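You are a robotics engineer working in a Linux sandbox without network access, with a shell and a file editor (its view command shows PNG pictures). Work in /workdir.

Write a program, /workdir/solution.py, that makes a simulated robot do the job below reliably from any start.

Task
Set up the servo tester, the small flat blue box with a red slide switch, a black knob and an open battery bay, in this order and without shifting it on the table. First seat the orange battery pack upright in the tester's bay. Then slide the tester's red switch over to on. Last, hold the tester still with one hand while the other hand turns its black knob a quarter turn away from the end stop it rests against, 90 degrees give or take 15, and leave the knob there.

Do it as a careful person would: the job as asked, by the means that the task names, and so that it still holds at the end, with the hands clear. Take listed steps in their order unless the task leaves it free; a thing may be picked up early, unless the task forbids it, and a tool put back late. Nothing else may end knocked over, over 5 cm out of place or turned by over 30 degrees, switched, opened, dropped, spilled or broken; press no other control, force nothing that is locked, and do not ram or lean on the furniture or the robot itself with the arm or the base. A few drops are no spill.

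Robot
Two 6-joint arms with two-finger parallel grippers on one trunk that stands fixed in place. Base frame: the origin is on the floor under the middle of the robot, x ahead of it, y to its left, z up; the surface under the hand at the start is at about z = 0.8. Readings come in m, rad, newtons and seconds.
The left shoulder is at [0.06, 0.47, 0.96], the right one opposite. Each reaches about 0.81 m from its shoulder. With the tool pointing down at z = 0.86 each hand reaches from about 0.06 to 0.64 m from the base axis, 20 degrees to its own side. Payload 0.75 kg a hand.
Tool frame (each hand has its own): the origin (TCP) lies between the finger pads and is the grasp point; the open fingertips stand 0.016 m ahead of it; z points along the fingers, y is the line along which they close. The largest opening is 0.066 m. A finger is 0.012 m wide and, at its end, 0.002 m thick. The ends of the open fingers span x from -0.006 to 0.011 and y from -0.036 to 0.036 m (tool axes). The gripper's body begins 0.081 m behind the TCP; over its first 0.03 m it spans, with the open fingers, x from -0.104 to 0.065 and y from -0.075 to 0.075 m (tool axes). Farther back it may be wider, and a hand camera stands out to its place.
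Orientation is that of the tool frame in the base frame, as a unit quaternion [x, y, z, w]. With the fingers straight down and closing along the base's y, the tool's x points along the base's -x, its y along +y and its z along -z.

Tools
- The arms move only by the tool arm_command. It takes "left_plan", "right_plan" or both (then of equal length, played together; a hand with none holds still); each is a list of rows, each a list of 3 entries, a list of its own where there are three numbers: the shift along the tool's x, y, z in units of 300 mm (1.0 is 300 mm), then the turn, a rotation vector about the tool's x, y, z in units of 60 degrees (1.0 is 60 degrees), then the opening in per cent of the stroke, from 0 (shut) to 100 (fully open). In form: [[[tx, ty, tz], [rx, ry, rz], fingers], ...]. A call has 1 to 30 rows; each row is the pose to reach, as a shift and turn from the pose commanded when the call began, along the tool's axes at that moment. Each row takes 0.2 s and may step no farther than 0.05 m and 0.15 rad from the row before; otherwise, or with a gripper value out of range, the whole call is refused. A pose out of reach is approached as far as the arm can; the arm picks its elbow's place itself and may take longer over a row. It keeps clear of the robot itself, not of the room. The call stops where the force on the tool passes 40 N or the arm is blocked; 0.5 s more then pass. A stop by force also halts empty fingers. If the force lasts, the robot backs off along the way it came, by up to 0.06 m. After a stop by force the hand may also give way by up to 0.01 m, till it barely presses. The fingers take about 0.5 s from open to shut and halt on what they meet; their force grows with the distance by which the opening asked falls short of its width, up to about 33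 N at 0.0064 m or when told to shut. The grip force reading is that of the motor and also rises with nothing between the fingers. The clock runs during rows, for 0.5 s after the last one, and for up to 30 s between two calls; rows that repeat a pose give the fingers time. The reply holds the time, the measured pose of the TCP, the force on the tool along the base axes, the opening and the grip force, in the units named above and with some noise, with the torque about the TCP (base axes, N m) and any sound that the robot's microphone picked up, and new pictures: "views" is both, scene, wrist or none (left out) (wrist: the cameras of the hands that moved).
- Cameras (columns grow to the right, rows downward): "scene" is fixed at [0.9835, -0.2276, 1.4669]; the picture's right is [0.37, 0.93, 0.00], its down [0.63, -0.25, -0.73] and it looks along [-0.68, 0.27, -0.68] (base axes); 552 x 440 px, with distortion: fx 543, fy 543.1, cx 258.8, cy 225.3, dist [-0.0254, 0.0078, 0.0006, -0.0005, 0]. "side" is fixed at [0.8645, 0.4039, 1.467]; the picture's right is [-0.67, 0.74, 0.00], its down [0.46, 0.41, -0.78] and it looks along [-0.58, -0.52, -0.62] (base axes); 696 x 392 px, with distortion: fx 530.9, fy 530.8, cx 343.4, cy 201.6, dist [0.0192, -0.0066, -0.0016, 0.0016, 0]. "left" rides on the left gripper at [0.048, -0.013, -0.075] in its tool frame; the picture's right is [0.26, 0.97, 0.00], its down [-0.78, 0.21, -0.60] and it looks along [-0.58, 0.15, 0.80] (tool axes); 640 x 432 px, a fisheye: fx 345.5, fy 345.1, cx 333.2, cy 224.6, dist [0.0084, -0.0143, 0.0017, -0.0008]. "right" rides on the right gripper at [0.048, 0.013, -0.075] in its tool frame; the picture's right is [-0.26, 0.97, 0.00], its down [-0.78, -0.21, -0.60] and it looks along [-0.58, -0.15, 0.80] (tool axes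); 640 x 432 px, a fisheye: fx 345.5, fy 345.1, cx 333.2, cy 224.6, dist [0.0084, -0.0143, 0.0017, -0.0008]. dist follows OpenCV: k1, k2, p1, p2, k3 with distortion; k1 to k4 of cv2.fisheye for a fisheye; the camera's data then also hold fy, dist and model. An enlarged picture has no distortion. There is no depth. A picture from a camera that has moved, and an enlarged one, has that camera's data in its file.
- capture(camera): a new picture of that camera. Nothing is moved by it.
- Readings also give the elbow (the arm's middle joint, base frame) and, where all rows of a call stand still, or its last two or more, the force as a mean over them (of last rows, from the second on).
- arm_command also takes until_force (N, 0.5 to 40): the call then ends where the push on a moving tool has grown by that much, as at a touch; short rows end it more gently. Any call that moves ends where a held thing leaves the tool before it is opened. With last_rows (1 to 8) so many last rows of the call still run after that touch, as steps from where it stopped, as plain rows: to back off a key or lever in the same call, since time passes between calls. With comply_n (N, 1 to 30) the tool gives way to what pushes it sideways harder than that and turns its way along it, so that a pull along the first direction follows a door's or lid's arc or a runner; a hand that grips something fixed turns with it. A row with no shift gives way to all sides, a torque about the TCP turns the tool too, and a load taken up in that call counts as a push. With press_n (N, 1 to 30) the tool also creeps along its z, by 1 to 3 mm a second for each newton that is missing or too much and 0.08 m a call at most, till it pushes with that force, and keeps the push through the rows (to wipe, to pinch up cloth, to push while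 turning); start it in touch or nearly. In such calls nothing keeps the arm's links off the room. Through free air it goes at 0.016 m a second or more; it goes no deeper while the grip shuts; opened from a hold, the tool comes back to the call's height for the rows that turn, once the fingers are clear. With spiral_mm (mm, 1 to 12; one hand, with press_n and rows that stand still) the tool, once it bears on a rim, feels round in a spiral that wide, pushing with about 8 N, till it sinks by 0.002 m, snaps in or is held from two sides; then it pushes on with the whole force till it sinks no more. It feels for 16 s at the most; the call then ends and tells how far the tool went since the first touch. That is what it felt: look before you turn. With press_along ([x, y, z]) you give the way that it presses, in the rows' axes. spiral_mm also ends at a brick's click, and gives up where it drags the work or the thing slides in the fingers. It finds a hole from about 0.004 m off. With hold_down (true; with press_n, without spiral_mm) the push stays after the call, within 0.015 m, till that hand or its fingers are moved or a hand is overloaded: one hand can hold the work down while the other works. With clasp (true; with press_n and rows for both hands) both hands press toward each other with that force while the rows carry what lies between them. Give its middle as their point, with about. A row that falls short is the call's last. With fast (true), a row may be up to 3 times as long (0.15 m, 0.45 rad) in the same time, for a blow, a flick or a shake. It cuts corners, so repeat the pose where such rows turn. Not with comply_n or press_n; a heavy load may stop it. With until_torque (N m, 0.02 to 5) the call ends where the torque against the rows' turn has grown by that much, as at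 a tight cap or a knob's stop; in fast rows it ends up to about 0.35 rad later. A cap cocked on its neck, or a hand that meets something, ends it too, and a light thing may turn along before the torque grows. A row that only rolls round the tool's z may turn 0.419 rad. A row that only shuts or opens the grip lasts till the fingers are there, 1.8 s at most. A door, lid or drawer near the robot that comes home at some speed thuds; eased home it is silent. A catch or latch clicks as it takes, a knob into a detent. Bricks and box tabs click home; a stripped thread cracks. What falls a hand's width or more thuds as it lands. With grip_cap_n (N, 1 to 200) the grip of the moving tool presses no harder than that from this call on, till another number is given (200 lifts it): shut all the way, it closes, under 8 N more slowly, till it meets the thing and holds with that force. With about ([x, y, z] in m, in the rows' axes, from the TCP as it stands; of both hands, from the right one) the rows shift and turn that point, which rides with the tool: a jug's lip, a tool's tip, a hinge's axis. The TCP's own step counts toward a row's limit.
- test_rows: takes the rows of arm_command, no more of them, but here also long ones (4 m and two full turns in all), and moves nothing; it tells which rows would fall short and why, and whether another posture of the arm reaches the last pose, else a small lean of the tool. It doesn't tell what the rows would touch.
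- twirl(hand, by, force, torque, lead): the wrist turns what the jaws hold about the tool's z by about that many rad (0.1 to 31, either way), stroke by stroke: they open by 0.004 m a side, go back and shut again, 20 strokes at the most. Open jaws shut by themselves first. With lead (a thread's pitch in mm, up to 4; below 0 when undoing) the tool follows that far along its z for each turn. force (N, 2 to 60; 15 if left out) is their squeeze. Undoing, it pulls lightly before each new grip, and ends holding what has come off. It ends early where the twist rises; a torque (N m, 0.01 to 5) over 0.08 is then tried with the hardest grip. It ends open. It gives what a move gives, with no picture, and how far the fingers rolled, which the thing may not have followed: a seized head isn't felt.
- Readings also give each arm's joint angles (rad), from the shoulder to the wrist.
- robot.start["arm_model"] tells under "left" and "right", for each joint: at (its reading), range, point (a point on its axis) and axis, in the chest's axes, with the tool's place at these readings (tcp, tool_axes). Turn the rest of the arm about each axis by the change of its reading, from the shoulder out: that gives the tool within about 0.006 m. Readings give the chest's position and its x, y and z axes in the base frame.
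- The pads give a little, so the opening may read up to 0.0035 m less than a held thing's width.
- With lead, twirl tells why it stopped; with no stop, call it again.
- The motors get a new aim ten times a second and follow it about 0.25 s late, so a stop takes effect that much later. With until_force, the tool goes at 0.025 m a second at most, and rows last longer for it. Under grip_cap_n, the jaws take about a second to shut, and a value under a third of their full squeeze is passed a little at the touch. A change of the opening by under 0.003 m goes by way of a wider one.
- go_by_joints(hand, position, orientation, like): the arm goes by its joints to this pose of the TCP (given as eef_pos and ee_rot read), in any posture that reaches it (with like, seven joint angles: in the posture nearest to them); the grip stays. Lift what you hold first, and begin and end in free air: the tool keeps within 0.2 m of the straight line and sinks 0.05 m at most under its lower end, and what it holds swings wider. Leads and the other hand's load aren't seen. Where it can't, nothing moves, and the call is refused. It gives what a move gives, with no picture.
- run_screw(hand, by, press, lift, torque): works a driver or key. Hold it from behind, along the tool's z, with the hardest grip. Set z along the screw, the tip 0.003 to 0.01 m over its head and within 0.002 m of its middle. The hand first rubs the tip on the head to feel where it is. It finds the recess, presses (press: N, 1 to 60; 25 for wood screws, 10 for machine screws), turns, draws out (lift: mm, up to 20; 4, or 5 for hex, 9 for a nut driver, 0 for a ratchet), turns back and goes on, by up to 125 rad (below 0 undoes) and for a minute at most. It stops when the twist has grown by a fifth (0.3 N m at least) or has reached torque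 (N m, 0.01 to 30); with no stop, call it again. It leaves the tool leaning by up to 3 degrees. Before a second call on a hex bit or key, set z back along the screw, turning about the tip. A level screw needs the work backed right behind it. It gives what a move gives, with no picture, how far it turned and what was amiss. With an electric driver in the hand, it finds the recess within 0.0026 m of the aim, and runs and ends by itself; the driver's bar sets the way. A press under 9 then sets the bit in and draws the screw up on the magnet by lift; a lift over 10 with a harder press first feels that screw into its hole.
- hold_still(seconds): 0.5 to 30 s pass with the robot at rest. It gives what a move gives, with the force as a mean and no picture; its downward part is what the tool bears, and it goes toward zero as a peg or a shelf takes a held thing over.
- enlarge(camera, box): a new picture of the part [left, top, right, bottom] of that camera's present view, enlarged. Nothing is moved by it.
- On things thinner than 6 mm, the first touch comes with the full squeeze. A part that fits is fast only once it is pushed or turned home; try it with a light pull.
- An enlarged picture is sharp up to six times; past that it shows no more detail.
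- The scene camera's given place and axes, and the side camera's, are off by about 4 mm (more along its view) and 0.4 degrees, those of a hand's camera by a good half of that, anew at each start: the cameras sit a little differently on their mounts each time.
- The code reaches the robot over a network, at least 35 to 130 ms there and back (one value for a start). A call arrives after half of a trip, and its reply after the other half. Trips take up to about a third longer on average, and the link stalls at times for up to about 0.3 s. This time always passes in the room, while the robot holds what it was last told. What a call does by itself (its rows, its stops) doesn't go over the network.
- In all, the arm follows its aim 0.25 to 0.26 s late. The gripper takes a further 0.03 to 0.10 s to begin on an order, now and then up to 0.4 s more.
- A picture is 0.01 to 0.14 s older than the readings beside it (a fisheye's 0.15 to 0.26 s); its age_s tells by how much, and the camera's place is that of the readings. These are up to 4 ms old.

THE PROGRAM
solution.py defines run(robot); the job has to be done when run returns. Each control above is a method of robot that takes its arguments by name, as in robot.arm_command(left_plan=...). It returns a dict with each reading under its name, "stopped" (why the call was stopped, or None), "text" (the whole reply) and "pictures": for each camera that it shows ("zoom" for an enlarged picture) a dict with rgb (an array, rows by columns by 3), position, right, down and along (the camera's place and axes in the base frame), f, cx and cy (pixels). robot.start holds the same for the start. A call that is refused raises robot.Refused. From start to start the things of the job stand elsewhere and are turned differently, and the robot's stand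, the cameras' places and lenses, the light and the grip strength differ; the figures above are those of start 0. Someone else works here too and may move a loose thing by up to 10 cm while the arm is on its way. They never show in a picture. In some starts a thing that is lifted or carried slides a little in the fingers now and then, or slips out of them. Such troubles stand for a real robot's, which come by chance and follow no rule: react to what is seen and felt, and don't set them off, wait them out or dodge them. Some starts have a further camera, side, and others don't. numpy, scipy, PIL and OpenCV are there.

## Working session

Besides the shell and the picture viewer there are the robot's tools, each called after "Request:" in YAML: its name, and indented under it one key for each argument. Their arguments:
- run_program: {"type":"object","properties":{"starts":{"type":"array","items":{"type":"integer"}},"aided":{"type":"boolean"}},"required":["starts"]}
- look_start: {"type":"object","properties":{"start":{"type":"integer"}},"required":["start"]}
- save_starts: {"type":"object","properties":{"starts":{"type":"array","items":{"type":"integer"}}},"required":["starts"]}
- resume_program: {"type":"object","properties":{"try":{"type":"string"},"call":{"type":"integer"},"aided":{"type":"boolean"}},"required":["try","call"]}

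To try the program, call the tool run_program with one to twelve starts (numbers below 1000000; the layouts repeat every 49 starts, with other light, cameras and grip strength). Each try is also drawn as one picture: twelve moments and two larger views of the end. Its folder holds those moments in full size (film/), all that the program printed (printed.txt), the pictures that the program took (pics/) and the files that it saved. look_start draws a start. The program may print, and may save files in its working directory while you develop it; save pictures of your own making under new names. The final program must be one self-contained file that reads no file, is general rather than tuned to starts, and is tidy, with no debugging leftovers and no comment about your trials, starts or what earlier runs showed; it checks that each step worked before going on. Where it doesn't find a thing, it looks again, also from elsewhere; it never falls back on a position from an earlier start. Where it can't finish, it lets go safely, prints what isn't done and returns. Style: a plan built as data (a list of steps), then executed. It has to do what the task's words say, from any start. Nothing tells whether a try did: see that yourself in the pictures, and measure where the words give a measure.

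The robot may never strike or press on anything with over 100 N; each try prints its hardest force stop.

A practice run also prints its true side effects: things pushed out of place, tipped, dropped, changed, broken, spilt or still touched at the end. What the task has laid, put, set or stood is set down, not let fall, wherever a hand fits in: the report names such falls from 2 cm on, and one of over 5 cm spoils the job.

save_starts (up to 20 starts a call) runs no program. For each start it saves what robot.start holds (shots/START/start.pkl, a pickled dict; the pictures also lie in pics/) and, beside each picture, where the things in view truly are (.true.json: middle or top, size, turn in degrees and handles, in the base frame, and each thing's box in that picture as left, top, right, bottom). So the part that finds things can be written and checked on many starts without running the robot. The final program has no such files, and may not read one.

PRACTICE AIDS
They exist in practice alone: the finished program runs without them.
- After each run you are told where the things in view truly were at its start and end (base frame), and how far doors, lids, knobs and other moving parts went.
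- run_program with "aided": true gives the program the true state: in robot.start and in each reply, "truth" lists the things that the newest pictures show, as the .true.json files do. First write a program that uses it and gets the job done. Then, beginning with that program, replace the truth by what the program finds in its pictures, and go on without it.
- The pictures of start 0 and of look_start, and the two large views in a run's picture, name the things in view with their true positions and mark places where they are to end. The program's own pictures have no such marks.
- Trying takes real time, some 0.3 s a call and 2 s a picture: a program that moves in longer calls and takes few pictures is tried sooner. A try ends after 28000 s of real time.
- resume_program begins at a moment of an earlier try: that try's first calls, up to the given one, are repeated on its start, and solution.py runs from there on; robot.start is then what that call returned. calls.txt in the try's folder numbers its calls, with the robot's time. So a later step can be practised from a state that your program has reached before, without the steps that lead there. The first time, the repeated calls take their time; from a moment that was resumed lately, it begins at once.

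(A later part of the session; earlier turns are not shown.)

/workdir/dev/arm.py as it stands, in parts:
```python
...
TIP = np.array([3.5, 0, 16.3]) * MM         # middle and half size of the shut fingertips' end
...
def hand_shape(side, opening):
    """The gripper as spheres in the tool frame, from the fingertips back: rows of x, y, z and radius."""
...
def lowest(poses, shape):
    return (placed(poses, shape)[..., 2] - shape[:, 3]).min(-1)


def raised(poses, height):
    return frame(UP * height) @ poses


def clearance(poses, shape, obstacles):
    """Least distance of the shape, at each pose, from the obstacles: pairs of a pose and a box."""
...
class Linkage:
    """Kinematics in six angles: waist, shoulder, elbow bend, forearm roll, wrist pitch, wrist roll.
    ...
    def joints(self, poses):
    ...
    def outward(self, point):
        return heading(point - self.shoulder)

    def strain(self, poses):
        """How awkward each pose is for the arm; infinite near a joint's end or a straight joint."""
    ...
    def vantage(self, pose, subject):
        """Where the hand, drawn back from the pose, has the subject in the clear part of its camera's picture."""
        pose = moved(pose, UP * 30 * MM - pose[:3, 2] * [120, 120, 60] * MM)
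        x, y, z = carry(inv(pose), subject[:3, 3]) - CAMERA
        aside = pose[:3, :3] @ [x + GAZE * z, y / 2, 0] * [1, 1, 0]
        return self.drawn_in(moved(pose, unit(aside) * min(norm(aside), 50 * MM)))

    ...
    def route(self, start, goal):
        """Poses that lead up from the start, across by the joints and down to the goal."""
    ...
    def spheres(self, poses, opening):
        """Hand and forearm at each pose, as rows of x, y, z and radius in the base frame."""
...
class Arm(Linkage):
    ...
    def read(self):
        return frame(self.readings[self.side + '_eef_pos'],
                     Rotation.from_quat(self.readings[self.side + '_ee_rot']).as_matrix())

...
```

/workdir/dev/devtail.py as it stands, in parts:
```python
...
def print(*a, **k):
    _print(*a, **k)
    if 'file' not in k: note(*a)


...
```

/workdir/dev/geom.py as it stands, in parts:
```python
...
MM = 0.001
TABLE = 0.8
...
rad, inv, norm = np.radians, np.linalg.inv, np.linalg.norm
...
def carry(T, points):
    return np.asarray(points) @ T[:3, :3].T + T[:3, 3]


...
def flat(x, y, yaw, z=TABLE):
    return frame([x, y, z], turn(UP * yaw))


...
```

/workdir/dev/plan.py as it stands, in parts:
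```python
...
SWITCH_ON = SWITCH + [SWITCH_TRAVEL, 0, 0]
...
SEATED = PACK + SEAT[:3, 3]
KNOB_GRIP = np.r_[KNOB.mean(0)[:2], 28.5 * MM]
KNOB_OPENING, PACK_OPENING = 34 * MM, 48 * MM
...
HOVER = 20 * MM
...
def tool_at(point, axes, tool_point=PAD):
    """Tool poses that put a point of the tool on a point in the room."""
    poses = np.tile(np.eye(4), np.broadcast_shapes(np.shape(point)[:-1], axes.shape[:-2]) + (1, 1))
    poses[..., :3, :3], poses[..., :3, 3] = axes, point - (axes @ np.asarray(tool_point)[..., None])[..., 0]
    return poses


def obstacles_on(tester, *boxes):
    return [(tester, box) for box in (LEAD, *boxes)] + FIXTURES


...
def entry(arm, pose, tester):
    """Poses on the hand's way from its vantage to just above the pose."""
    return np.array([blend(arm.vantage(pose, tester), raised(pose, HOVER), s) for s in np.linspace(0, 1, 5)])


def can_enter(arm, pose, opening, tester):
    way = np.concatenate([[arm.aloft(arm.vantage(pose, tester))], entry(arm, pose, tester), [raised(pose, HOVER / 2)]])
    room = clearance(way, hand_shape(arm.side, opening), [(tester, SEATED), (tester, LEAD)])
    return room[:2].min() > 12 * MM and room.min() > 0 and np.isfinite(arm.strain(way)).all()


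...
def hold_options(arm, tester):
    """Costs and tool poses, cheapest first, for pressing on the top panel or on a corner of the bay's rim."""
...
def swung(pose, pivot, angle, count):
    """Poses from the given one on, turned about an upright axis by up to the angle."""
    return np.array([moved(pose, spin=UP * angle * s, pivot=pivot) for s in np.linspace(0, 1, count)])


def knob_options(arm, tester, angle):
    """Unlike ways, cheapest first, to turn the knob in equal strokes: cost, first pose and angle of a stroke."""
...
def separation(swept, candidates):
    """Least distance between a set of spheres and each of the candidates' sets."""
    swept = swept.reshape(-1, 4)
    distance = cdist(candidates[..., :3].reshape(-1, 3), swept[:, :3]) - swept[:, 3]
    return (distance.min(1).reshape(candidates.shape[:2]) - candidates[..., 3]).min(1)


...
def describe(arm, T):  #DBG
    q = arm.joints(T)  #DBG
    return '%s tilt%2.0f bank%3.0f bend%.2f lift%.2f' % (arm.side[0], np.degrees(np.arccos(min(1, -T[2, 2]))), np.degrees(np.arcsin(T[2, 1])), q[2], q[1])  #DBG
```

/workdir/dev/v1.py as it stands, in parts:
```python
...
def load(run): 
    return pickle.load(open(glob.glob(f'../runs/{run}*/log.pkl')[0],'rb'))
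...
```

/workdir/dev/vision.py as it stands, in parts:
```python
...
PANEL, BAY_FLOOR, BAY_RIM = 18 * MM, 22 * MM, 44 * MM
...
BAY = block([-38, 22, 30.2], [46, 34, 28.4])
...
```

```bash
cd /workdir/runs; for s in 888888 77; do echo "########## $s"; sed -n '/== slide/,$p' 031_start$s/notes.txt | grep -v "TEXT" | cut -c1-170 | sed 's/terms.*//; s/pack \[.*//; s/the force on the tool.*//' | head -${N:-150} | grep -v '^controls' | awk -v s=$s 's==888888 && NR<62 || s==77' ; done
```

```text
########## 888888
== slide the switch to on
slide cost 0.4 r tilt24 bank  6 bend1.09 lift0.91 0 z [ 0.41  0.02 -0.91] tips [[-60.0, -24.0, 25.0], [-60.0, -24.0, 25.0]] room 13
    75.8 r n17 way -+++-- miss [ 0 -2  4 -6 -5  5] mm [ 0.5 -1.  -0.4] 
sight right ['0.68', '0.68'] [ 90 112] [ 0.9  0.5  1.   0.5 -0.3 -0.4] surprise 6 sd [0.5 0.4 0.5] 
    79.3 r n10 way ++-+-- miss [ 3  6 -4  3  2 -1] mm [-0.8  1.8 -2.2] 
sight right ['0.78', '0.78'] [83 86] [ 0.7  0.1  0.7 -0.1  0.3 -0.2] surprise 3 sd [0.3 0.2 0.3] 
    81.9 r n 5 way -+++-- miss [ 0  3 -6 -1  3 -4] mm [0.8 0.6 0.1] 
    84.2 r n 5 way 0+++-- miss [ 0  1 -6 -5  5  8] mm [ 0.8 -0.4  0.9] 
    86.2 r n 4 way ++-+++ miss [-1 -3 -2 -5  7  5] mm [-0.  -1.2  1.6] 
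   pushed [ 2.9 -0.5  1.6]
    88.7 r n 4 way ++-+-+ miss [-3  4 -3  2  1  0] mm [ 1.  -1.1 -1.3] 
   pushed [ 6.3 -1.4 -1.3]
    91.2 r n 4 way ++--++ miss [ -2  -3  12  -5 -10   2] mm [-0.4 -2.5 -1.9] 
   pushed [ 7.9 -0.7 -1.9]
    93.7 r n 4 way ++-+++ miss [-2  0  4  2  0  0] mm [-0.7 -1.2 -1.1] 
   pushed [10.5  0.2 -1.1]
    96.2 r n 4 way ++--++ miss [-1 -3  9 -2 -4 -2] mm [-1.1 -1.4 -1. ] 
   pushed [12.8  0.4 -1. ]
    98.5 r n 3 way ++-+++ miss [ 1 -3  7 -2 -4  2] mm [-1.  -0.4 -0.6] 
   pushed [14.   0.8 -0.6]
   100.8 r n 3 way 0+-+++ miss [-1 -3  8 -3 -2  2] mm [-1.  -1.4 -0.8] 
   pushed [14.3  0.4 -0.8]
   103.1 r n 3 way ++-++- miss [-1  0  5 -5 -5  3] mm [-0.1 -1.4 -1.9] 
   pushed [15.  -0.5 -1.9]
   105.5 r n 3 way ++-++- miss [-1 -1  7 -4 -1 -1] mm [-1.2 -1.6 -1.7] 
   pushed [15.1  0.4 -1.7]
   107.8 r n 3 way 0+-+++ miss [-1  2  2 -6  3  1] mm [-0.7 -1.5 -1.9] 
   pushed [15.4  0.  -1.9]
   110.1 r n 3 way +--+-0 miss [-3  0 -3 -1  0 -2] mm [ 1.8 -1.6  0.9] 
   pushed [16.7 -2.3  0.9]
   112.4 r n 3 way ++-0++ miss [-2 -3  2 -5  2  6] mm [ 0.3 -2.1  0.5] 
   pushed [16.9 -1.1  0.5]
   114.7 r n 3 way ++-+-- miss [-2 -2  2 -4 -5  2] mm [ 1.5 -1.7  0.7] 
   pushed [18.  -2.1  0.7]
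   117.0 r n 3 way ++-+++ miss [-2 -1  7 -1 -2 -1] mm [-0.5 -2.  -1.7] 
   pushed [18.  -0.3 -1.7]
   119.5 r n 3 way --++-- miss [ 3  3 -1  0 -5  1] mm [ 0.1  1.7 -1.2] 
   124.6 r n15 way --+-++ miss [ 0 -2 12  2 -5 -9] mm [-1.9 -0.6 -2.4] 
   129.3 r n17 way +-+-++ miss [ 2 -6 -1 -1  7  2] mm [-1.5 -0.4  1.6] 
inspect [[273, 335]] [3.3 -0.3 0.0 | 0.0 -0.0 1.7]
seated? [[36, 48]] [1.2 -0.1 -0.3 | 0.1 0.3 -0.4]
   TRUTH ry pack ([0.531, -0.161, 0.858], 67.0, 0);  switch 0.012;  tester ([0.565, -0.135, 0.822], 67.0, 0); er knob -70.0
== turn the knob a quarter turn while holding the tester
   134.3 l n15 way -+-0-0 miss [ 6  3 -6 -5  8  9] mm [ 2.   1.9 -0. ] 
sight left ['0.68', '0.68'] [140 186] [ 6.7 -2.4  5.1  1.2 -2.8 -0.8] surprise 3 sd [1.7 1.9 1.6] 
   139.2 l n15 way +-+-+- miss [-1 -1 -1 -3 -3  3] mm [ 0.3 -1.1  0.8] 
While trying to turn the knob a quarter turn while holding the tester: the two hands cannot both reach the tester.
   TRUTH ry pack ([0.531, -0.161, 0.858], 67.0, 0);  switch 0.012;  tester ([0.565, -0.135, 0.822], 67.0, 0); er knob -70.0
== recover
tester in scene 0.74 [573.3 -133.1 800.0 | 0.0 0.0 67.2]
inspect [[276, 335]] [0.0 -0.0 0.0 | 0.0 0.0 -0.0]
seated? [[35, 48]] [1.1 -0.1 -0.4 | 0.1 0.4 -0.4]
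   TRUTH ry pack ([0.531, -0.161, 0.858], 67.0, 0);  switch 0.012;  tester ([0.565, -0.135, 0.822], 67.0, 0); er knob -70.0
== turn the knob a quarter turn while holding the tester
   144.8 l n15 way -+-+-0 miss [ 4 -5  7  0 -2  7] mm [1.2 2.4 0.6] 
sight left ['0.69', '0.69'] [139 182] [ 6.9 -3.   5.9  1.3 -2.8 -0.8] surprise 3 sd [1.7 2.  1.6] 
   149.7 l n15 way +-+-+- miss [ 0  1 -7  1  2 -2] mm [ 1.3 -0.4  2.1] 
   153.3 r n12 way ++-+++ miss [-3  0 -1  2  1  3] mm [ 0.6 -1.2  0.4] 
sight right ['0.69', '0.70'] [146 190] [ 5.8  5.1  4.4  3.7  0.7 -4.5] surprise 9 sd [1.9 1.9 0.9] 
   157.2 r n12 way --+--- miss [-1  3 -2 -1 -7 -6] mm [2.  0.3 0.2] 
While trying to turn the knob a quarter turn while holding the tester: the two hands cannot both reach the tester.
########## 77
== slide the switch to on
slide cost 0.4 r tilt24 bank  6 bend1.11 lift0.90 0 z [ 0.41  0.03 -0.91] tips [[-60.0, -24.0, 25.0], [-60.0, -24.0, 25.0]] room 13
    77.7 r n17 way -+++-- miss [-4  1 -6  2  8 -8] mm [ 0.6 -1.4  1.1] 
sight right ['0.71', '0.71'] [116 144] [ 0.7  0.4  1.1  0.5 -0.2 -0.2] surprise 6 sd [0.5 0.4 0.4] 
    81.3 r n10 way ++-+-- miss [ 0 -3  0 -5  2 10] mm [ 0.3 -0.6  1.7] 
sight right ['0.74', '0.74'] [ 93 106] [ 0.4 -0.2  0.1 -0.   0.1 -0. ] surprise 1 sd [0.3 0.3 0.3] 
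    83.7 r n 5 way 0+++-- miss [ 0  4 -2 -2 -6 -1] mm [ 1.   0.  -1.9] 
    85.8 r n 4 way 0+++-- miss [ 0  2 -2 -3  1  6] mm [ 0.2 -0.4 -0.8] 
    87.8 r n 4 way ++--++ miss [-1  3 -7  3  5 -3] mm [0.8 0.6 0.4] 
   pushed [ 4.8 -0.5  0.4]
    90.1 r n 4 way ++--++ miss [-1  0 -1  3  2 -8] mm [0.1 0.1 0.7] 
   pushed [ 9.  -0.1  0.7]
    92.5 r n 4 way ++--++ miss [-1  2 -3  5  5 -5] mm [-0.1  0.5  0.2] 
   pushed [13.4  0.3  0.2]
    94.7 r n 3 way --++-- miss [ 1  5 -4  2 -1 -2] mm [ 0.4  1.4 -1.3] 
    99.7 r n15 way --+-++ miss [-2 -3  9  5 -3 -6] mm [-1.2 -1.  -1.2] 
   104.3 r n17 way +-+-++ miss [ -7  -5   2  10   2 -12] mm [-1.  -0.6  0.9] 
inspect [[307, 335]] [0.0 -0.0 -0.0 | 0.0 0.0 0.0]
seated? [[52, 55]] [-0.9 0.3 -2.2 | -0.0 -0.6 0.2]
   TRUTH ry pack ([0.528, -0.165, 0.858], 66.0, 0);  switch 0.012;  tester ([0.563, -0.138, 0.822], 66.0, 0); er knob -70.0
== turn the knob a quarter turn while holding the tester
   109.2 l n15 way -+-0-0 miss [ 2 -7 10 -2 -4  5] mm [-0.3  1.5  0.9] 
sight left ['0.71', '0.71'] [148 187] [-0.3 -2.7  3.7  1.5 -2.8 -0.9] surprise 3 sd [1.7 1.9 1.5] 
   114.0 l n15 way +-+-+0 miss [-4 -1 -8  1  9  1] mm [-0.1 -1.   2.7] 
turn cost 9.7 r tilt22 bank 16 bend0.58 lift1.17 -15 hold l tilt54 bank-31 bend0.70 lift1.24 [57. 36. 25.]
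   120.2 l n22 way -++--+ miss [ 2  6  5 14 -3 -8] mm [-0.1  2.8 -6.2] 
sight left ['0.12', '0.72'] [132 164] [-6.5  1.4 -5.2  1.6  0.   0.3] surprise 6 sd [1.1 0.5 0.8] 
   123.8 l n11 way -+-++- miss [  0  -2   1 -13   1  11] mm [-0.7 -1.   1.9] 
sight left ['0.65', '0.65'] [130 179] [ 0.1  0.1 -1.   0.1  0.1 -0.1] surprise 2 sd [0.4 0.2 0.4] 
   126.2 l n 5 way 0++--+ miss [  1  -1  -3  13  -2 -12] mm [1.8 0.9 1.2] 
   128.1 l n 3 way -++-++ miss [-2 15 -5 -4 -1  2] mm [-1.6 -0.7 -8.6] 
   130.3 l n 5 way +-++0- miss [  2 -11   5 -13  -1  15] mm [ 0.9 -0.   6.9] 
   132.3 l n 4 way -+-+0- miss [  0   0  -4  10   0 -10] mm [1.1 0.2 1.3] 
   134.5 l n 5 way 0++--+ miss [  0   0   1  12   2 -11] mm [-0.3  1.1 -1.8] 
   136.3 l n 3 way 00---+ miss [  2   0   2 -13  -5  17] mm [1.5 0.8 0.3] 
   138.1 l n 3 way -0-++- miss [ 2  0 -8  3 -1 -3] mm [ 2.4 -0.   3.1] 
   140.1 l n 4 way -0+-0+ miss [  0  -2  10 -16  -3  11] mm [-1.5  0.3 -1.8] 
   press left lead [-0. 47. 28. 19. 18. -0.] e [ -2. -42. -16. -12. -13. -17.] [5.9, -6.1, 18.5]
holding [65.4 46.1 34.3 | 110.0 112.2 -79.4] [65.7 43.4 36.7 | 110.4 110.8 -79.4]
   147.0 r n18 way ++++-- miss [  3  -2   1 -11   0   9] mm [-0.3 -0.2  0.4] 
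sight right ['0.70', '0.70'] [202 268] [-0.1  0.1  0.6  0.2  0.1 -0. ] surprise 1 sd [0.5 0.4 0.4] 
   150.6 r n11 way ++--++ miss [  2  10 -16   0   5   0] mm [ 0.4  2.2 -0.9] 
sight right ['0.53', '0.53'] [105 179] [ 0.8 -0.6 -0.2 -0.   0.1  0.1] surprise 2 sd [0.3 0.3 0.2] 
   152.9 r n 5 way 0-+0-- miss [ 1 -6  9  0 -8 -2] mm [-0.2  0.2  0.9] 
   155.2 r n 5 way 0+++-- miss [ 0 -3  6  3 -1  1] mm [-1.   0.1 -0.1] 
knob gripped 0.0233 [ 0.  -1.   5.8] bend 0.58
   159.8 r n 5 way +0--++ miss [ 0 -1  0  1  2 -1] mm [-0.2 -0.2  0.5] 
   165.4 r n15 way -+-++- miss [1 3 0 0 0 6] mm [-0.4  0.3 -1.7] 
inspect [[207, 222]] [0.8 -0.6 -0.0 | 0.0 0.0 1.0]
sight right ['0.53', '0.53'] [105 177] [ 0.5  0.2  0.1  0.  -0.   0. ] surprise 1 sd [0.3 0.2 0.2] 
turned 13.30928769647638 holder [3.9 0.5 -0.7 | -0.1 0.5 -0.9]
   TRUTH ry pack ([0.529, -0.165, 0.858], 67.0, 0);  switch 0.012;  tester ([0.564, -0.138, 0.822], 66.0, 0); er knob -55.8
   168.1 r n 5 way 0+++-- miss [ 0  7 -3 -1  4 -1] mm [-0.9 -0.3 -3.6] 
   169.9 r n 3 way 0-+0-0 miss [ 0 -2  3 -1 -3  1] mm [0.1 0.1 0.4] 
   172.1 r n 5 way 0+++-- miss [ 1  2 -5 -1  6 -5] mm [-0.4  0.2 -0.1] 
knob gripped 0.0235 [ 0.7 -1.3  4.9] bend 0.57
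   176.6 r n 5 way +0--++ miss [ 1  0 -6  1  8 -2] mm [-0.4  0.5  1.5] 
   182.0 r n15 way -+-+-- miss [ 0  3  4 -1 -8  3] mm [ 0.5 -0.1 -2.9] 
inspect [[207, 221]] [0.4 -0.4 -0.0 | 0.0 0.0 0.5]
sight right ['0.53', '0.53'] [104 177] [ 0.1  0.1 -0.1  0.  -0.   0. ] surprise 0 sd [0.2 0.3 0.2] 
turned 28.022712378539566 holder [4.1 0.4 -0.9 | -0.0 0.6 -0.9]
   TRUTH ry pack ([0.53, -0.165, 0.858], 68.0, 0);  switch 0.012;  tester ([0.564, -0.137, 0.822], 67.0, 0); er knob -40.6
   184.7 r n 5 way 0+++-- miss [ 0  0  7  2  0 -2] mm [-1.3 -0.7 -2.4] 
   186.5 r n 3 way 00--0+ miss [ 0  0 -2  0  4  0] mm [-0.4 -0.   0.7] 
   188.7 r n 5 way 0+++-- miss [ 1 -1 -6 -2 10  2] mm [-0.4 -0.1  2.3] 
   190.5 r n 3 way 0+++-- miss [ 2  1 -5 -3  6  2] mm [-0.5  0.8  1. ] 
knob gripped 0.0233 [ 0.9 -1.1  5.7] bend 0.57
   194.8 r n 5 way +0--++ miss [  2   1 -13   4   9  -4] mm [-0.1  2.5  3.7] 
   !! right stopped in row 9 (right hand): 
   198.4 r n14 way -++++- miss [  32    2  -40 -114   17  318] mm [ 3.4  3.1 10. ] 
inspect [[231, 247]] [2.1 -2.6 -0.0 | 0.0 0.0 2.6]
sight right ['0.70', '0.70'] [144 186] [ 0.  -0.1 -0.2  0.   0.  -0. ] surprise 0 sd [0.2 0.3 0.2] 
turned 47.63271162605249 holder [4.0 -0.2 -1.0 | 0.2 0.6 -1.0]
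   TRUTH ry pack ([0.534, -0.165, 0.858], 70.0, 0);  switch 0.012;  tester ([0.568, -0.136, 0.822], 70.0, 0); er knob -21.8
   202.9 r n10 way -+-+-- miss [  1   2 -12   4   4   5] mm [0.8 2.2 3. ] 
   !! right stopped in row 4 (right hand): 
   204.2 r n 3 way --+--- miss [  1  -9  17  -3 -19   0] mm [0.5 0.3 0.4] 
   206.8 r n 3 way -+-++0 miss [-2  3 -5 -3  2 -2] mm [ 1.2 -1.1 -0.4] 
   209.1 r n 5 way ++++-- miss [  1   4 -12   2   8  -7] mm [0.1 1.4 1.4] 
   210.8 r n 3 way --+--+ miss [-2  2 -6  0 -4 -7] mm [ 2.2 -0.1  1. ] 
   212.6 r n 3 way +-+0++ miss [  1  -2   9  -5 -11   4] mm [ 0.4 -0.5 -1.6] 
knob gripped 0.0237 [-0.6 -1.3  3.7] bend 0.55
   219.6 r n 6 way ++--++ miss [ -1   6 -14   1  11  -3] mm [0.5 0.1 0.3] 
   !! right stopped in row 11 (right hand): 
   223.3 r n13 way -+-++- miss [ 21  -9  10 -82   1 227] mm [-1.5 -2.1 -0.2] 
inspect [[225, 241]] [0.3 -0.4 -0.0 | 0.0 0.0 0.4]
sight right ['0.68', '0.68'] [135 180] [ 0.   0.1  0.1 -0.  -0.   0.1] surprise 0 sd [0.2 0.2 0.2] 
turned 62.032661883427835 holder [3.1 0.6 -0.8 | 0.1 0.4 -0.5]
   TRUTH ry pack ([0.534, -0.166, 0.858], 70.0, 0);  switch 0.012;  tester ([0.568, -0.136, 0.822], 70.0, 0); er knob -6.4
   227.4 r n 8 way -+-+-- miss [ 1  4  4  2 -6  1] mm [-0.7  0.5 -3.7] 
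   229.2 r n 3 way ----+- miss [ 0 -9 10  3 -3 -7] mm [-0.7 -0.2  2.5] 
   231.4 r n 5 way 0++0-+ miss [ 0 -4  6 -4  4  3] mm [-1.3 -1.1 -0. ] 
   233.2 r n 3 way 0+-+-- miss [ 1 -3  3 -2 -5 -2] mm [0.5 0.4 1.2] 
knob gripped 0.0231 [ 0.4 -1.5  5.1] bend 0.54
   240.5 r n 6 way ++--++ miss [ 2 -1 -6 -1  9 -1] mm [-0.6  0.6  2. ] 
   !! right stopped in row 10 (right hand): 
   244.3 r n15 way -+-++- miss [  27   -5   -7 -108   16  288] mm [-0.9 -2.   2.5] 
inspect [[234, 250]] [0.2 -0.3 -0.0 | 0.0 0.0 0.3]
sight right ['0.71', '0.71'] [145 183] [-0.1 -0.1 -0.1 -0.   0.   0. ] surprise 0 sd [0.2 0.2 0.2] 
turned 79.13972824297468 holder [2.8 -0.1 -0.1 | 0.2 0.4 -0.9]
   TRUTH ry pack ([0.535, -0.166, 0.858], 70.0, 0);  switch 0.012;  tester ([0.568, -0.136, 0.822], 70.0, 0); er knob 9.7
   248.8 r n10 way -+-+-- miss [-1 -3  5 -2 -5  1] mm [ 0.7 -0.9  0.3] 
   251.0 r n 5 way 0+++-- miss [ 1  7 -9  2  8  2] mm [-0.8  0.7 -2. ] 
   252.8 r n 3 way 0-+--- miss [ 1 -1  3 -5  2  2] mm [-0.8 -0.6 -0.8] 
knob gripped 0.0231 [ 0.3 -1.7  5.3] bend 0.53
   259.3 r n 4 way +0--++ miss [ 1  0 -2  0  3 -2] mm [-0.3  0.4  0.7] 
   !! right stopped in row 9 (right hand): 
   262.9 r n13 way -+-++- miss [ 20 -13  10 -87   0 215] mm [-0.2 -2.7  2.6] 
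inspect [[228, 245]] [0.2 -0.3 -0.0 | 0.0 0.0 0.3]
sight right ['0.73', '0.73'] [146 180] [ 0.4 -0.   0.   0.  -0.  -0.1] surprise 1 sd [0.2 0.2 0.2] 
turned 89.08005906696789 holder [1.2 0.4 1.1 | 0.3 0.4 -0.7]
   TRUTH ry pack ([0.535, -0.166, 0.858], 70.0, 0);  switch 0.012;  tester ([0.569, -0.136, 0.822], 71.0, 0); er knob 20.5
   !! right stopped in row 10 (right hand): 
   267.6 r n17 way +-++-- miss [  -3  390 -511   -4  111    4] mm [ 66.9  39.9 -57.4] 
   274.1 r n22 way --+-+- miss [ 3  5 -7  0  7  5] mm [0.3 1.  0.8] 
   280.5 l n18 way +-+--+ miss [ 1 -9 12 -7 -5  7] mm [-0.8  2.3  1. ] 
   286.5 l n22 way +-+++- miss [ -5   6  -8   6   0 -10] mm [ 2.  -1.2  0.9] 
inspect [[312, 331]] [-0.0 -0.0 -0.0 | 0.0 0.0 -0.0]
seated? [[53, 56]] [-0.3 0.4 -1.2 | 0.0 -0.7 -0.3]
   TRUTH ry pack ([0.535, -0.166, 0.858], 70.0, 0);  switch 0.012;  tester ([0.569, -0.136, 0.822], 71.0, 0); er knob 20.5
All steps are done.
calls 159 pictures 42 clock 286.5
```

```bash
cd /workdir/dev; cat t_turn.py; cat > t_hard.py <<'E'
import sys,pickle
from plan import *
import plan
np.set_printoptions(precision=2,suppress=True,linewidth=200)
st=pickle.load(open('/workdir/shots/28/start.pkl','rb'))
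arms=[Linkage(st,s) for s in('left','right')]
print(st['arm_model']['right']['range'])
tester=flat(.565,-.136,rad(66))
arm,other=arms[1],arms[0]
opts=knob_options(arm,tester,-rad(90))
hc,holds=hold_options(other,tester)
print(len(holds),hc[:5],sorted(set(map(tuple,np.round([carry(inv(tester)@h,TIP)[:2]*200 for h in holds])*5))))
bulk=other.spheres(holds,0)
for cost,start,stroke in opts[:40]:
    arc=swung(start,carry(tester,KNOB_GRIP),stroke,5)
    way_in=np.concatenate([arm.route(arm.home,arm.vantage(start,tester))[-2::-3],entry(arm,start,tester)[::2]])
    a=separation(arm.spheres(arc,KNOB_OPENING),bulk).max(); b=separation(arm.spheres(way_in,KNOB_OPENING),bulk).max()
    print('%.1f'%cost,describe(arm,start),'spin %.2f'%arm.joints(start)[5],round(np.degrees(stroke)),'enter',can_enter(arm,start,KNOB_OPENING,tester),'apart arc %.0f way %.0f'%(a*1e3,b*1e3),'room %.0f'%(1e3*clearance(arc,hand_shape('right',KNOB_OPENING),obstacles_on(tester,BAY,SEATED,SWITCH_ON)).min()))
E
python3 t_hard.py
```

```text
from dbg import *
from plan import *
import plan,time
from multiprocessing import Pool
L=json.load(open('../layouts.json')); st=pickle.load(open('../shots/0/start.pkl','rb'))
arms=[Linkage(st,s) for s in('left','right')]
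out=[]; plan.note=lambda *a:out.append(' '.join(map(str,a)))
def one(s):
    l=L[s]; T=flat(*l['t'][:2],rad(l['t'][2])); t0=time.time(); out.clear()
    try:
        p=plan_turn(arms,T,rad(-90))
        arc=swung(p.start,carry(T,KNOB_GRIP),p.stroke,7)
        out.append('minbend %.2f case %.1f'%(p.arm.joints(arc)[:,2].min(), 1e3*(placed(arc,hand_shape(p.arm.side,KNOB_OPENING))[...,2]-hand_shape(p.arm.side,KNOB_OPENING)[:,3]-TABLE-PANEL).min()))
    except Trouble as e: out.append('FAIL')
    return '%2s (%.2f %.2f %4.0f) %s %.0fs'%(s,*l['t'][:3],' | '.join(out),time.time()-t0)
if __name__=='__main__':
    with Pool(2) as P:
        for r in P.imap(one, sys.argv[1:] or list(L)): print(r,flush=True)
[[-3.05433, 3.05433], [-1.81514, 1.22173], [0.0, 0.0], [0.03491, 3.10669], [-3.05433, 3.05433], [-1.8326, 2.19911], [-3.05433, 3.05433]]
772 [1.75 1.78 1.78 1.78 1.79] [(np.float64(20.0), np.float64(15.0)), (np.float64(20.0), np.float64(20.0)), (np.float64(20.0), np.float64(25.0)), (np.float64(20.0), np.float64(30.0)), (np.float64(20.0), np.float64(35.0)), (np.float64(20.0), np.float64(40.0)), (np.float64(25.0), np.float64(15.0)), (np.float64(25.0), np.float64(20.0)), (np.float64(25.0), np.float64(25.0)), (np.float64(25.0), np.float64(30.0)), (np.float64(25.0), np.float64(35.0)), (np.float64(30.0), np.float64(15.0)), (np.float64(30.0), np.float64(20.0)), (np.float64(30.0), np.float64(25.0)), (np.float64(30.0), np.float64(30.0)), (np.float64(30.0), np.float64(35.0)), (np.float64(30.0), np.float64(40.0)), (np.float64(35.0), np.float64(15.0)), (np.float64(35.0), np.float64(20.0)), (np.float64(35.0), np.float64(25.0)), (np.float64(35.0), np.float64(30.0)), (np.float64(35.0), np.float64(35.0)), (np.float64(35.0), np.float64(40.0)), (np.float64(40.0), np.float64(10.0)), (np.float64(40.0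), np.float64(15.0)), (np.float64(40.0), np.float64(20.0)), (np.float64(40.0), np.float64(25.0)), (np.float64(40.0), np.float64(30.0)), (np.float64(40.0), np.float64(35.0)), (np.float64(40.0), np.float64(40.0)), (np.float64(45.0), np.float64(10.0)), (np.float64(45.0), np.float64(15.0)), (np.float64(45.0), np.float64(20.0)), (np.float64(45.0), np.float64(25.0)), (np.float64(45.0), np.float64(30.0)), (np.float64(45.0), np.float64(35.0)), (np.float64(45.0), np.float64(40.0)), (np.float64(50.0), np.float64(0.0)), (np.float64(50.0), np.float64(5.0)), (np.float64(50.0), np.float64(10.0)), (np.float64(50.0), np.float64(15.0)), (np.float64(50.0), np.float64(20.0)), (np.float64(50.0), np.float64(25.0)), (np.float64(50.0), np.float64(30.0)), (np.float64(50.0), np.float64(35.0)), (np.float64(50.0), np.float64(40.0)), (np.float64(55.0), np.float64(0.0)), (np.float64(55.0), np.float64(5.0)), (np.float64(55.0), np.float64(10.0)), (np.float64(55.0), np.float64(15.0)), (np.float64(55.0), np.float64(20.0)), (np.float64(55.0), np.float64(25.0)), (np.float64(55.0), np.float64(30.0)), (np.float64(55.0), np.float64(35.0)), (np.float64(55.0), np.float64(40.0)), (np.float64(60.0), np.float64(0.0)), (np.float64(60.0), np.float64(5.0)), (np.float64(60.0), np.float64(10.0)), (np.float64(60.0), np.float64(15.0)), (np.float64(60.0), np.float64(20.0)), (np.float64(60.0), np.float64(25.0)), (np.float64(60.0), np.float64(30.0)), (np.float64(60.0), np.float64(35.0))]
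6.7 r tilt32 bank-16 bend0.84 lift1.06 spin 0.24 -15 enter True apart arc 13 way 25 room 3
6.8 r tilt32 bank-16 bend0.84 lift1.06 spin 0.24 -22 enter True apart arc 6 way 25 room 3
6.9 r tilt22 bank 16 bend0.62 lift1.15 spin 0.31 -15 enter True apart arc 37 way 45 room 3
11.6 r tilt20 bank  0 bend0.57 lift1.18 spin 0.33 -15 enter False apart arc 26 way 36 room 2
```

```bash
cd /workdir/runs; sed -n '/== slide/,/== turn/p' 031_start888888/notes.txt | grep -E "controls|pushed|TEXT" | cut -c1-100 | paste - - | head -20; python3 - <<'E'
import glob,re,numpy as np
A=[]
for d in sorted(glob.glob('02[3-9]_*')+glob.glob('03*')):
    t=open(d+'/notes.txt').read()
    if '== slide' not in t: continue
    t=t[t.index('== slide')+5:].split('\n==')[0]; s=''; c=None; sl=None
    for l in t.split('\n'):
        if 'heard: click' in l: s+=' c'; c=True
        m=re.match(r'controls (\S+)',l)
        if m: sl=m.group(1)
        if 'pushed' in l: s+=' %s/%s'%(re.findall(r'-?\d+\.\d?',l)[0],sl)
    A.append((float(s.split()[-1].split('/')[0]),d,s))
A.sort()
print(np.percentile([a[0] for a in A],[0,10,50,90,100]), sum(' c' in a[2] for a in A), len(A))
for a in A[:4]+A[-14:]: print(a[1][:16].ljust(16),a[2][-120:])
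E
```

```text
controls None []	   pushed [ 2.9 -0.5  1.6]
controls None []	   pushed [ 6.3 -1.4 -1.3]
controls None []	   pushed [ 7.9 -0.7 -1.9]
controls None []	   pushed [10.5  0.2 -1.1]
controls None []	   pushed [12.8  0.4 -1. ]
controls None []	   pushed [14.   0.8 -0.6]
controls None []	   pushed [14.3  0.4 -0.8]
controls None []	   pushed [15.  -0.5 -1.9]
controls None []	   pushed [15.1  0.4 -1.7]
controls None []	   pushed [15.4  0.  -1.9]
controls None []	   pushed [16.7 -2.3  0.9]
controls None []	   pushed [16.9 -1.1  0.5]
controls None []	   pushed [18.  -2.1  0.7]
controls None []	   pushed [18.  -0.3 -1.7]
controls 11.8 [160.]	
[12.7  14.14 16.4  18.   21.1 ] 82 85
029_start2037     3./2.1 6.4/5.1 8.2/7.3 c 12./10.8 12.7/11.7
029_start2009     4.4/3.3 6.3/6.5 8.4/7.8 11.8/10.7 c 13.1/11.9
031_start77       4.8/3.3 9./7.2 c 13.4/11.8
030_start888888   3.5/None 6./None 9.2/None c 13.1/None 13.6/None
026_start2046     5.1/None 7.3/None 9.2/None 11.2/None 14.2/None 15.1/None c 17.2/None 17.8/None
027_start3006     3.5/None 8.2/None 12.7/None c 16.4/None 17.8/None
023_start410      2.3/None 6.6/0.7 8.3/2.8 11.3/5.3 14.1/8.0 c 17.5/None 17.9/None
026_start2037     3.2/None 6.2/None 9.5/None 11.3/None 13.3/None c 17.2/None 18./None
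028_start3028     4.1/None 7.1/None 10.4/None 14.1/None c 17.6/None 18./None
029_start2020     3./0.0 5.1/0.2 7.6/2.7 11.3/5.1 13.3/5.9 14.1/7.8 16.1/8.9 16.5/9.7 c 18./12.0
031_start888888  /None 7.9/None 10.5/None 12.8/None 14./None 14.3/None 15./None 15.1/None 15.4/None 16.7/None 16.9/None 18./None 18./None
024_start1016     5./0.2 8.5/2.6 12.8/6.3 16.5/10.5 c 18.1/11.9
027_start3012     3.1/None 5.6/0.3 6.9/0.8 8.9/3.1 11.6/5.2 13.8/7.7 c 18.1/12.0
028_start3020     3.9/None 8.1/None 12.4/None c 15.3/None 18.1/None
028_start3026     4.5/None 7.8/None 11.5/None 15.4/None c 17.8/None 18.1/None
024_start98025    3.1/0.0 6./0.0 8.5/1.5 11.1/3.3 14.7/7.8 17.3/10.3 c 18.3/11.8
024_start490029   4.7/None 9.5/None 12.5/None 15.4/None c 19.3/None 19.6/None
027_start3018     3.9/None 7.8/None 9.3/None 13.2/None 15.8/None 19./None c 20.7/10.6 21./11.1 21.1/None
```

```bash
cd /workdir/dev; cat > t_hard2.py <<'E'
import sys,pickle
from plan import *
np.set_printoptions(precision=2,suppress=True,linewidth=200)
st=pickle.load(open('/workdir/shots/28/start.pkl','rb'))
arms=[Linkage(st,s) for s in('left','right')]
tester=flat(.565,-.136,rad(66))
arm=arms[1]
point=carry(tester,KNOB_GRIP); shape=hand_shape('right',KNOB_OPENING)
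az=np.arange(-70,71,10); 
for tilt in (16,20,24,28,32,40):
  print('tilt',tilt,' az',az)
  for roll in (-165,-150,-135,-120,-90,-60,-45,-30,-15,0,15,30,45,60,90,120,135,150,165):
    axes=Rotation.from_euler('ZYZ',np.c_[arm.outward(point)+rad(az),np.full(len(az),np.pi-rad(tilt)),np.full(len(az),rad(roll))]).as_matrix()
    g=tool_at(point,axes); g[...,2,3]+=np.maximum(TABLE+PANEL+2.5*MM-lowest(g,shape[:20]),0)
    room=clearance(g,shape,obstacles_on(tester,BAY,SEATED,SWITCH_ON)); s=np.maximum(arm.strain(g),arm.strain(raised(g,HOVER))); b=arm.joints(g)[:,2]
    bank=np.degrees(np.arcsin(g[0,2,1]))
    if abs(bank)<22 and (np.isfinite(s)&(room>0)).any(): print('  roll %4d bank %3.0f '%(roll,bank),' '.join('%2.0f/%.2f'%(r*1e3,x) if np.isfinite(k) and r>0 else '   .   ' for r,x,k in zip(room,b,s)))
E
python3 t_hard2.py; python3 - <<'E'
import pickle
L=pickle.load(open('/workdir/runs/031_start888888/log.pkl','rb'))['log']
for n,k,r in L:
    if r.get('heard') or 'heard' in r['text']: print(n,r.get('clock'),r.get('heard'))
E
```

```text
tilt 16  az [-70 -60 -50 -40 -30 -20 -10   0  10  20  30  40  50  60  70]
  roll -165 bank  -4     .       .       .       .       .       .     5/0.49    .       .       .       .       .       .       .       .   
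  roll -150 bank  -8     .       .       .       .       .       .       .     4/0.50 13/0.49    .       .       .       .       .       .   
  roll -135 bank -11     .       .       .       .       .       .       .       .     4/0.48    .       .       .       .       .       .   
  roll  150 bank   8     .       .       .       .       .       .     1/0.49    .       .       .       .       .       .       .       .   
tilt 20  az [-70 -60 -50 -40 -30 -20 -10   0  10  20  30  40  50  60  70]
  roll -165 bank  -5     .       .       .       .       .       .     1/0.65    .       .       .     1/0.55    .       .       .       .   
  roll -150 bank -10     .       .       .       .       .       .       .     1/0.66 11/0.65    .       .       .       .       .       .   
  roll -135 bank -14     .       .       .       .       .       .       .       .     2/0.65 12/0.61    .       .       .       .       .   
  roll -120 bank -17     .       .       .       .       .       .       .       .       .     3/0.60 13/0.54    .       .       .       .   
  roll  -30 bank -10     .       .       .       .     2/0.46    .       .       .       .       .       .       .       .       .       .   
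  roll  -15 bank  -5     .       .       .       .    10/0.46  1/0.54    .       .       .       .       .       .       .       .       .   
  roll    0 bank   0     .       .       .       .     2/0.47  8/0.54  0/0.58    .       .       .       .       .       .       .       .   
  roll   15 bank   5     .       .       .       .       .       .     7/0.58  0/0.60    .       .       .       .       .       .       .   
  roll   30 bank  10     .       .       .       .       .       .       .     7/0.60  2/0.58    .       .       .       .       .       .   
  roll   45 bank  14     .       .       .       .       .       .       .       .     8/0.58  6/0.54  2/0.45    .       .       .       .   
  roll   60 bank  17     .       .       .       .       .       .       .       .       .     9/0.54 11/0.46    .       .       .       .   
  roll   90 bank  20     .       .       .       .       .       .       .       .       .       .     2/0.47    .       .       .       .   
  roll  165 bank   5     .       .       .       .     4/0.55    .       .       .       .       .       .       .       .       .       .   
tilt 24  az [-70 -60 -50 -40 -30 -20 -10   0  10  20  30  40  50  60  70]
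  roll -150 bank -12     .       .       .       .       .       .       .       .       .       .       .     5/0.57    .       .       .   
  roll -135 bank -17     .       .       .       .       .       .       .       .     1/0.78 11/0.74    .       .       .       .       .   
  roll -120 bank -21     .       .       .       .       .       .       .       .       .     2/0.73 13/0.67    .       .       .       .   
  roll  -45 bank -17     .       .       .     4/0.49    .       .       .       .       .       .       .       .       .       .       .   
  roll  -30 bank -12     .       .       .    10/0.49  3/0.60    .       .       .       .       .       .       .       .       .       .   
  roll  -15 bank  -6     .       .       .     2/0.50  5/0.61  3/0.68    .       .       .       .       .       .       .       .       .   
  roll    0 bank  -0     .       .       .       .       .     3/0.69  1/0.73    .       .       .       .       .       .       .       .   
  roll   15 bank   6     .       .       .       .       .       .     4/0.73    .       .       .       .       .       .       .       .   
  roll   30 bank  12     .       .       .       .       .       .       .     5/0.74    .       .       .       .       .       .       .   
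  roll   45 bank  17     .       .       .       .       .       .       .       .     7/0.72  1/0.68    .       .       .       .       .   
  roll   60 bank  21     .       .       .       .       .       .       .       .       .     9/0.68  6/0.60  5/0.49    .       .       .   
  roll  150 bank  12     .       .       .     4/0.57    .       .       .       .       .       .       .       .       .       .       .   
tilt 28  az [-70 -60 -50 -40 -30 -20 -10   0  10  20  30  40  50  60  70]
  roll -150 bank -14     .       .       .       .       .       .       .       .       .       .       .     3/0.68    .       .       .   
  roll -135 bank -19     .       .       .       .       .       .       .       .       .       .       .       .     8/0.53    .       .   
  roll  -45 bank -19     .       .       .     7/0.61    .       .       .       .       .       .       .       .       .       .       .   
  roll  -30 bank -14     .       .     6/0.44  6/0.61  7/0.72    .       .       .       .       .       .       .       .       .       .   
  roll  -15 bank  -7     .       .     0/0.45    .     1/0.72  6/0.80    .       .       .       .       .       .       .       .       .   
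  roll    0 bank   0     .       .       .       .       .       .     4/0.84    .       .       .       .       .       .       .       .   
  roll   15 bank   7     .       .       .       .       .       .     1/0.84  1/0.86    .       .       .       .       .       .       .   
  roll   30 bank  14     .       .       .       .       .       .       .     3/0.86    .       .       .       .     1/0.44    .       .   
  roll   45 bank  19     .       .       .       .       .       .       .       .     5/0.84    .       .       .       .       .       .   
  roll  135 bank  19     .       .     7/0.53    .       .       .       .       .       .       .       .       .     0/0.47    .       .   
tilt 32  az [-70 -60 -50 -40 -30 -20 -10   0  10  20  30  40  50  60  70]
  roll -150 bank -15     .       .       .       .       .       .       .       .       .       .     3/0.87    .       .       .       .   
  roll  -30 bank -15     .       .     4/0.54  2/0.70  4/0.82    .       .       .       .       .       .       .       .       .       .   
  roll  -15 bank  -8     .       .       .       .       .     2/0.90    .       .       .       .       .       .       .       .       .   
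  roll    0 bank   0     .       .       .       .       .       .     2/0.94    .       .       .       .       .       .       .       .   
  roll   15 bank   8     .       .       .       .       .       .       .     3/0.96    .       .       .       .       .       .       .   
  roll   30 bank  15     .       .       .       .       .       .       .     1/0.96    .       .       .       .     2/0.54    .       .   
tilt 40  az [-70 -60 -50 -40 -30 -20 -10   0  10  20  30  40  50  60  70]
  roll -165 bank -10     .       .       .       .       .       .       .       .       .       .       .       .       .     2/0.50    .   
  roll -150 bank -19     .       .       .       .       .       .       .       .       .       .       .       .       .     1/0.51    .   
  roll  -30 bank -19     .     8/0.43  1/0.69    .       .       .       .       .       .       .       .       .       .     2/0.48    .   
  roll  -15 bank -10     .       .       .       .       .       .       .       .       .       .       .       .       .     1/0.47    .   
  roll   15 bank  10     .       .       .       .       .       .       .       .       .       .       .       .       .     4/0.45    .   
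  roll   30 bank  19     .       .       .       .       .       .       .       .       .       .       .       .       .     3/0.43    .   
  roll  150 bank  19     .     3/0.51    .       .       .       .       .       .       .       .       .       .       .     6/0.46    .   
  roll  165 bank  10     .       .       .       .       .       .       .       .       .       .       .       .       .     0/0.47    .   
```

```bash
cd /workdir/dev; cat t_rand.py; python3 - <<'E'
import json,numpy as np
L=json.load(open('../layouts.json'))
T=np.array([l['t'][:3] for l in L.values()])
r=np.hypot(T[:,0]-.06,T[:,1]+.47); l=np.hypot(T[:,0]-.06,T[:,1]-.47)
for i in np.argsort(-(r+l))[:16]: print(i,T[i],'%.3f %.3f'%(r[i],l[i]), 'base %.3f'%np.hypot(*T[i,:2]))
print(T.min(0),T.max(0))
E
```

```text
from dbg import *
from plan import *
import plan,time
from multiprocessing import Pool
L=json.load(open('../layouts.json')); st=pickle.load(open('../shots/0/start.pkl','rb'))
arms=[Linkage(st,s) for s in('left','right')]
out=[]; plan.note=lambda *a:out.append(' '.join(map(str,a)))
P0=np.array([l['t'][:2] for l in L.values()])
def one(i):
    rng=np.random.default_rng(i); x,y=P0[i%40]+rng.normal(0,0.012,2); yaw=rng.uniform(-180,180)
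    T=flat(x,y,rad(yaw)); res=[]
    for f in (lambda:plan_turn(arms,T,rad(-90)),lambda:plan_slide(arms,T,0)):
        out.clear()
        try: f(); res.append(out[0])
        except Trouble as e: res.append('FAIL cost 99')
    return (x,y,yaw,res)
if __name__=='__main__':
    with Pool(2) as P: R=P.map(one,range(int(sys.argv[1])))
    c=np.array([[float(r.split()[2]) for r in q[3]] for q in R])
    for k in (0,1):
        print([(t,round((c[:,k]>t).mean(),3)) for t in (3,4,5,6,8,50)])
        for i in np.argsort(-c[:,k])[:22 if k==0 else 6]: print('(%.2f %.2f %4.0f)'%R[i][:3],R[i][3][k][:130])
23 [ 6.06e-01  5.90e-02 -1.21e+02] 0.760 0.683 base 0.609
0 [ 0.59  -0.045 14.   ] 0.679 0.739 base 0.592
11 [ 5.66e-01 -1.41e-01  1.60e+02] 0.604 0.793 base 0.583
13 [  0.563  -0.159 148.   ] 0.591 0.805 base 0.585
28 [ 0.563 -0.138 65.   ] 0.603 0.789 base 0.580
37 [ 0.569 -0.028 -9.   ] 0.674 0.712 base 0.570
10 [ 0.554 -0.102  7.   ] 0.616 0.756 base 0.563
32 [ 5.59e-01 -1.00e-02  9.80e+01] 0.679 0.692 base 0.559
20 [  0.545  -0.154 -96.   ] 0.579 0.790 base 0.566
17 [ 0.535 -0.175  0.   ] 0.559 0.801 base 0.563
14 [ 5.49e-01  3.30e-02 -6.50e+01] 0.702 0.656 base 0.550
21 [ 5.45e-01  4.00e-03 -6.30e+01] 0.678 0.673 base 0.545
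24 [ 5.43e-01 -5.30e-02 -1.33e+02] 0.638 0.712 base 0.546
18 [ 5.35e-01  1.70e-02 -2.20e+01] 0.680 0.656 base 0.535
29 [ 5.19e-01 -1.63e-01  1.78e+02] 0.552 0.782 base 0.544
31 [  0.527   0.089 -29.   ] 0.728 0.603 base 0.534
[   0.377   -0.195 -174.   ] [6.06e-01 9.30e-02 1.78e+02]
```

```bash
cd /workdir/dev; time OMP_NUM_THREADS=1 python3 t_rand.py 200 2>&1 | tee /tmp/rand_before.txt | head -24
```

```text
[(3, np.float64(0.26)), (4, np.float64(0.15)), (5, np.float64(0.105)), (6, np.float64(0.065)), (8, np.float64(0.04)), (50, np.float64(0.025))]
(0.58 -0.20  112) FAIL cost 99
(0.59 -0.13   62) FAIL cost 99
(0.60 -0.14 -138) FAIL cost 99
(0.59 0.08    2) FAIL cost 99
(0.55 -0.19   33) FAIL cost 99
(0.57 -0.02   37) turn cost 9.0 r tilt61 bank 16 bend0.52 lift1.35 -15 hold l tilt40 bank -0 bend0.84 lift1.10 [49. 35. 24.]
(0.57 -0.15   86) turn cost 8.5 r tilt20 bank  0 bend0.69 lift1.11 -15 hold l tilt60 bank-34 bend0.84 lift1.20 [57. 36. 25.]
(0.58 -0.15  121) turn cost 8.2 r tilt18 bank  8 bend0.68 lift1.11 -15 hold l tilt60 bank-34 bend0.63 lift1.30 [56. 37. 25.]
(0.55 -0.17   21) turn cost 7.7 r tilt21 bank  8 bend0.66 lift1.13 -45 hold l tilt60 bank 59 bend0.52 lift1.32 [-60.  34.  50.]
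(0.62 0.06   68) turn cost 7.3 l tilt60 bank  8 bend0.90 lift1.17 -15 hold r tilt54 bank  0 bend0.69 lift1.24 [-55. -18.  24.]
(0.56 0.03   16) turn cost 6.8 r tilt52 bank  8 bend0.56 lift1.29 -15 hold l tilt40 bank-24 bend0.92 lift1.06 [52. 35. 24.]
(0.55 -0.14   96) turn cost 6.4 r tilt25 bank -8 bend0.71 lift1.11 -22 hold l tilt60 bank 34 bend0.77 lift1.24 [56. 37. 25.]
(0.57 -0.14   15) turn cost 6.2 r tilt44 bank  0 bend0.78 lift1.16 -30 hold l tilt60 bank 59 bend0.69 lift1.23 [-60.  34.  50.]
(0.55 -0.16   19) turn cost 6.0 r tilt40 bank  0 bend0.69 lift1.18 -45 hold l tilt60 bank 59 bend0.60 lift1.27 [-60.  34.  50.]
(0.57 -0.13  115) turn cost 5.9 r tilt22 bank 16 bend0.82 lift1.05 -30 hold l tilt60 bank -0 bend0.65 lift1.29 [ 56. -39.  25.]
(0.57 -0.12   37) turn cost 5.8 r tilt25 bank-16 bend0.77 lift1.08 -30 hold l tilt60 bank 17 bend0.65 lift1.29 [34. 36. 25.]
(0.53 -0.13   75) turn cost 5.7 r tilt14 bank  8 bend0.60 lift1.15 -30 hold l tilt60 bank 34 bend0.88 lift1.18 [57. 36. 25.]
(0.57 -0.13   12) turn cost 5.7 r tilt44 bank  0 bend0.62 lift1.23 -45 hold l tilt54 bank 53 bend0.76 lift1.16 [-59.  34.  50.]
(0.58 -0.11    7) turn cost 5.6 r tilt44 bank  0 bend0.62 lift1.23 -45 hold l tilt48 bank-47 bend0.77 lift1.13 [-56.  37.  49.]
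(0.58 -0.17  -15) turn cost 5.5 r tilt32 bank  0 bend0.84 lift1.07 -45 hold l tilt60 bank-59 bend0.62 lift1.27 [-56.  37.  50.]
(0.56 -0.11   17) turn cost 5.1 r tilt44 bank  0 bend0.72 lift1.18 -30 hold l tilt60 bank  0 bend0.62 lift1.31 [42. 37. 25.]
(0.61 0.09 -109) turn cost 5.0 l tilt40 bank  0 bend0.97 lift1.03 -30 hold r tilt60 bank  0 bend0.71 lift1.26 [56. 11. 25.]
[(3, np.float64(0.015)), (4, np.float64(0.01)), (5, np.float64(0.01)), (6, np.float64(0.01)), (8, np.float64(0.01)), (50, np.float64(0.01))]
real	2m35.339s
user	4m34.060s
sys	0m15.178s
```

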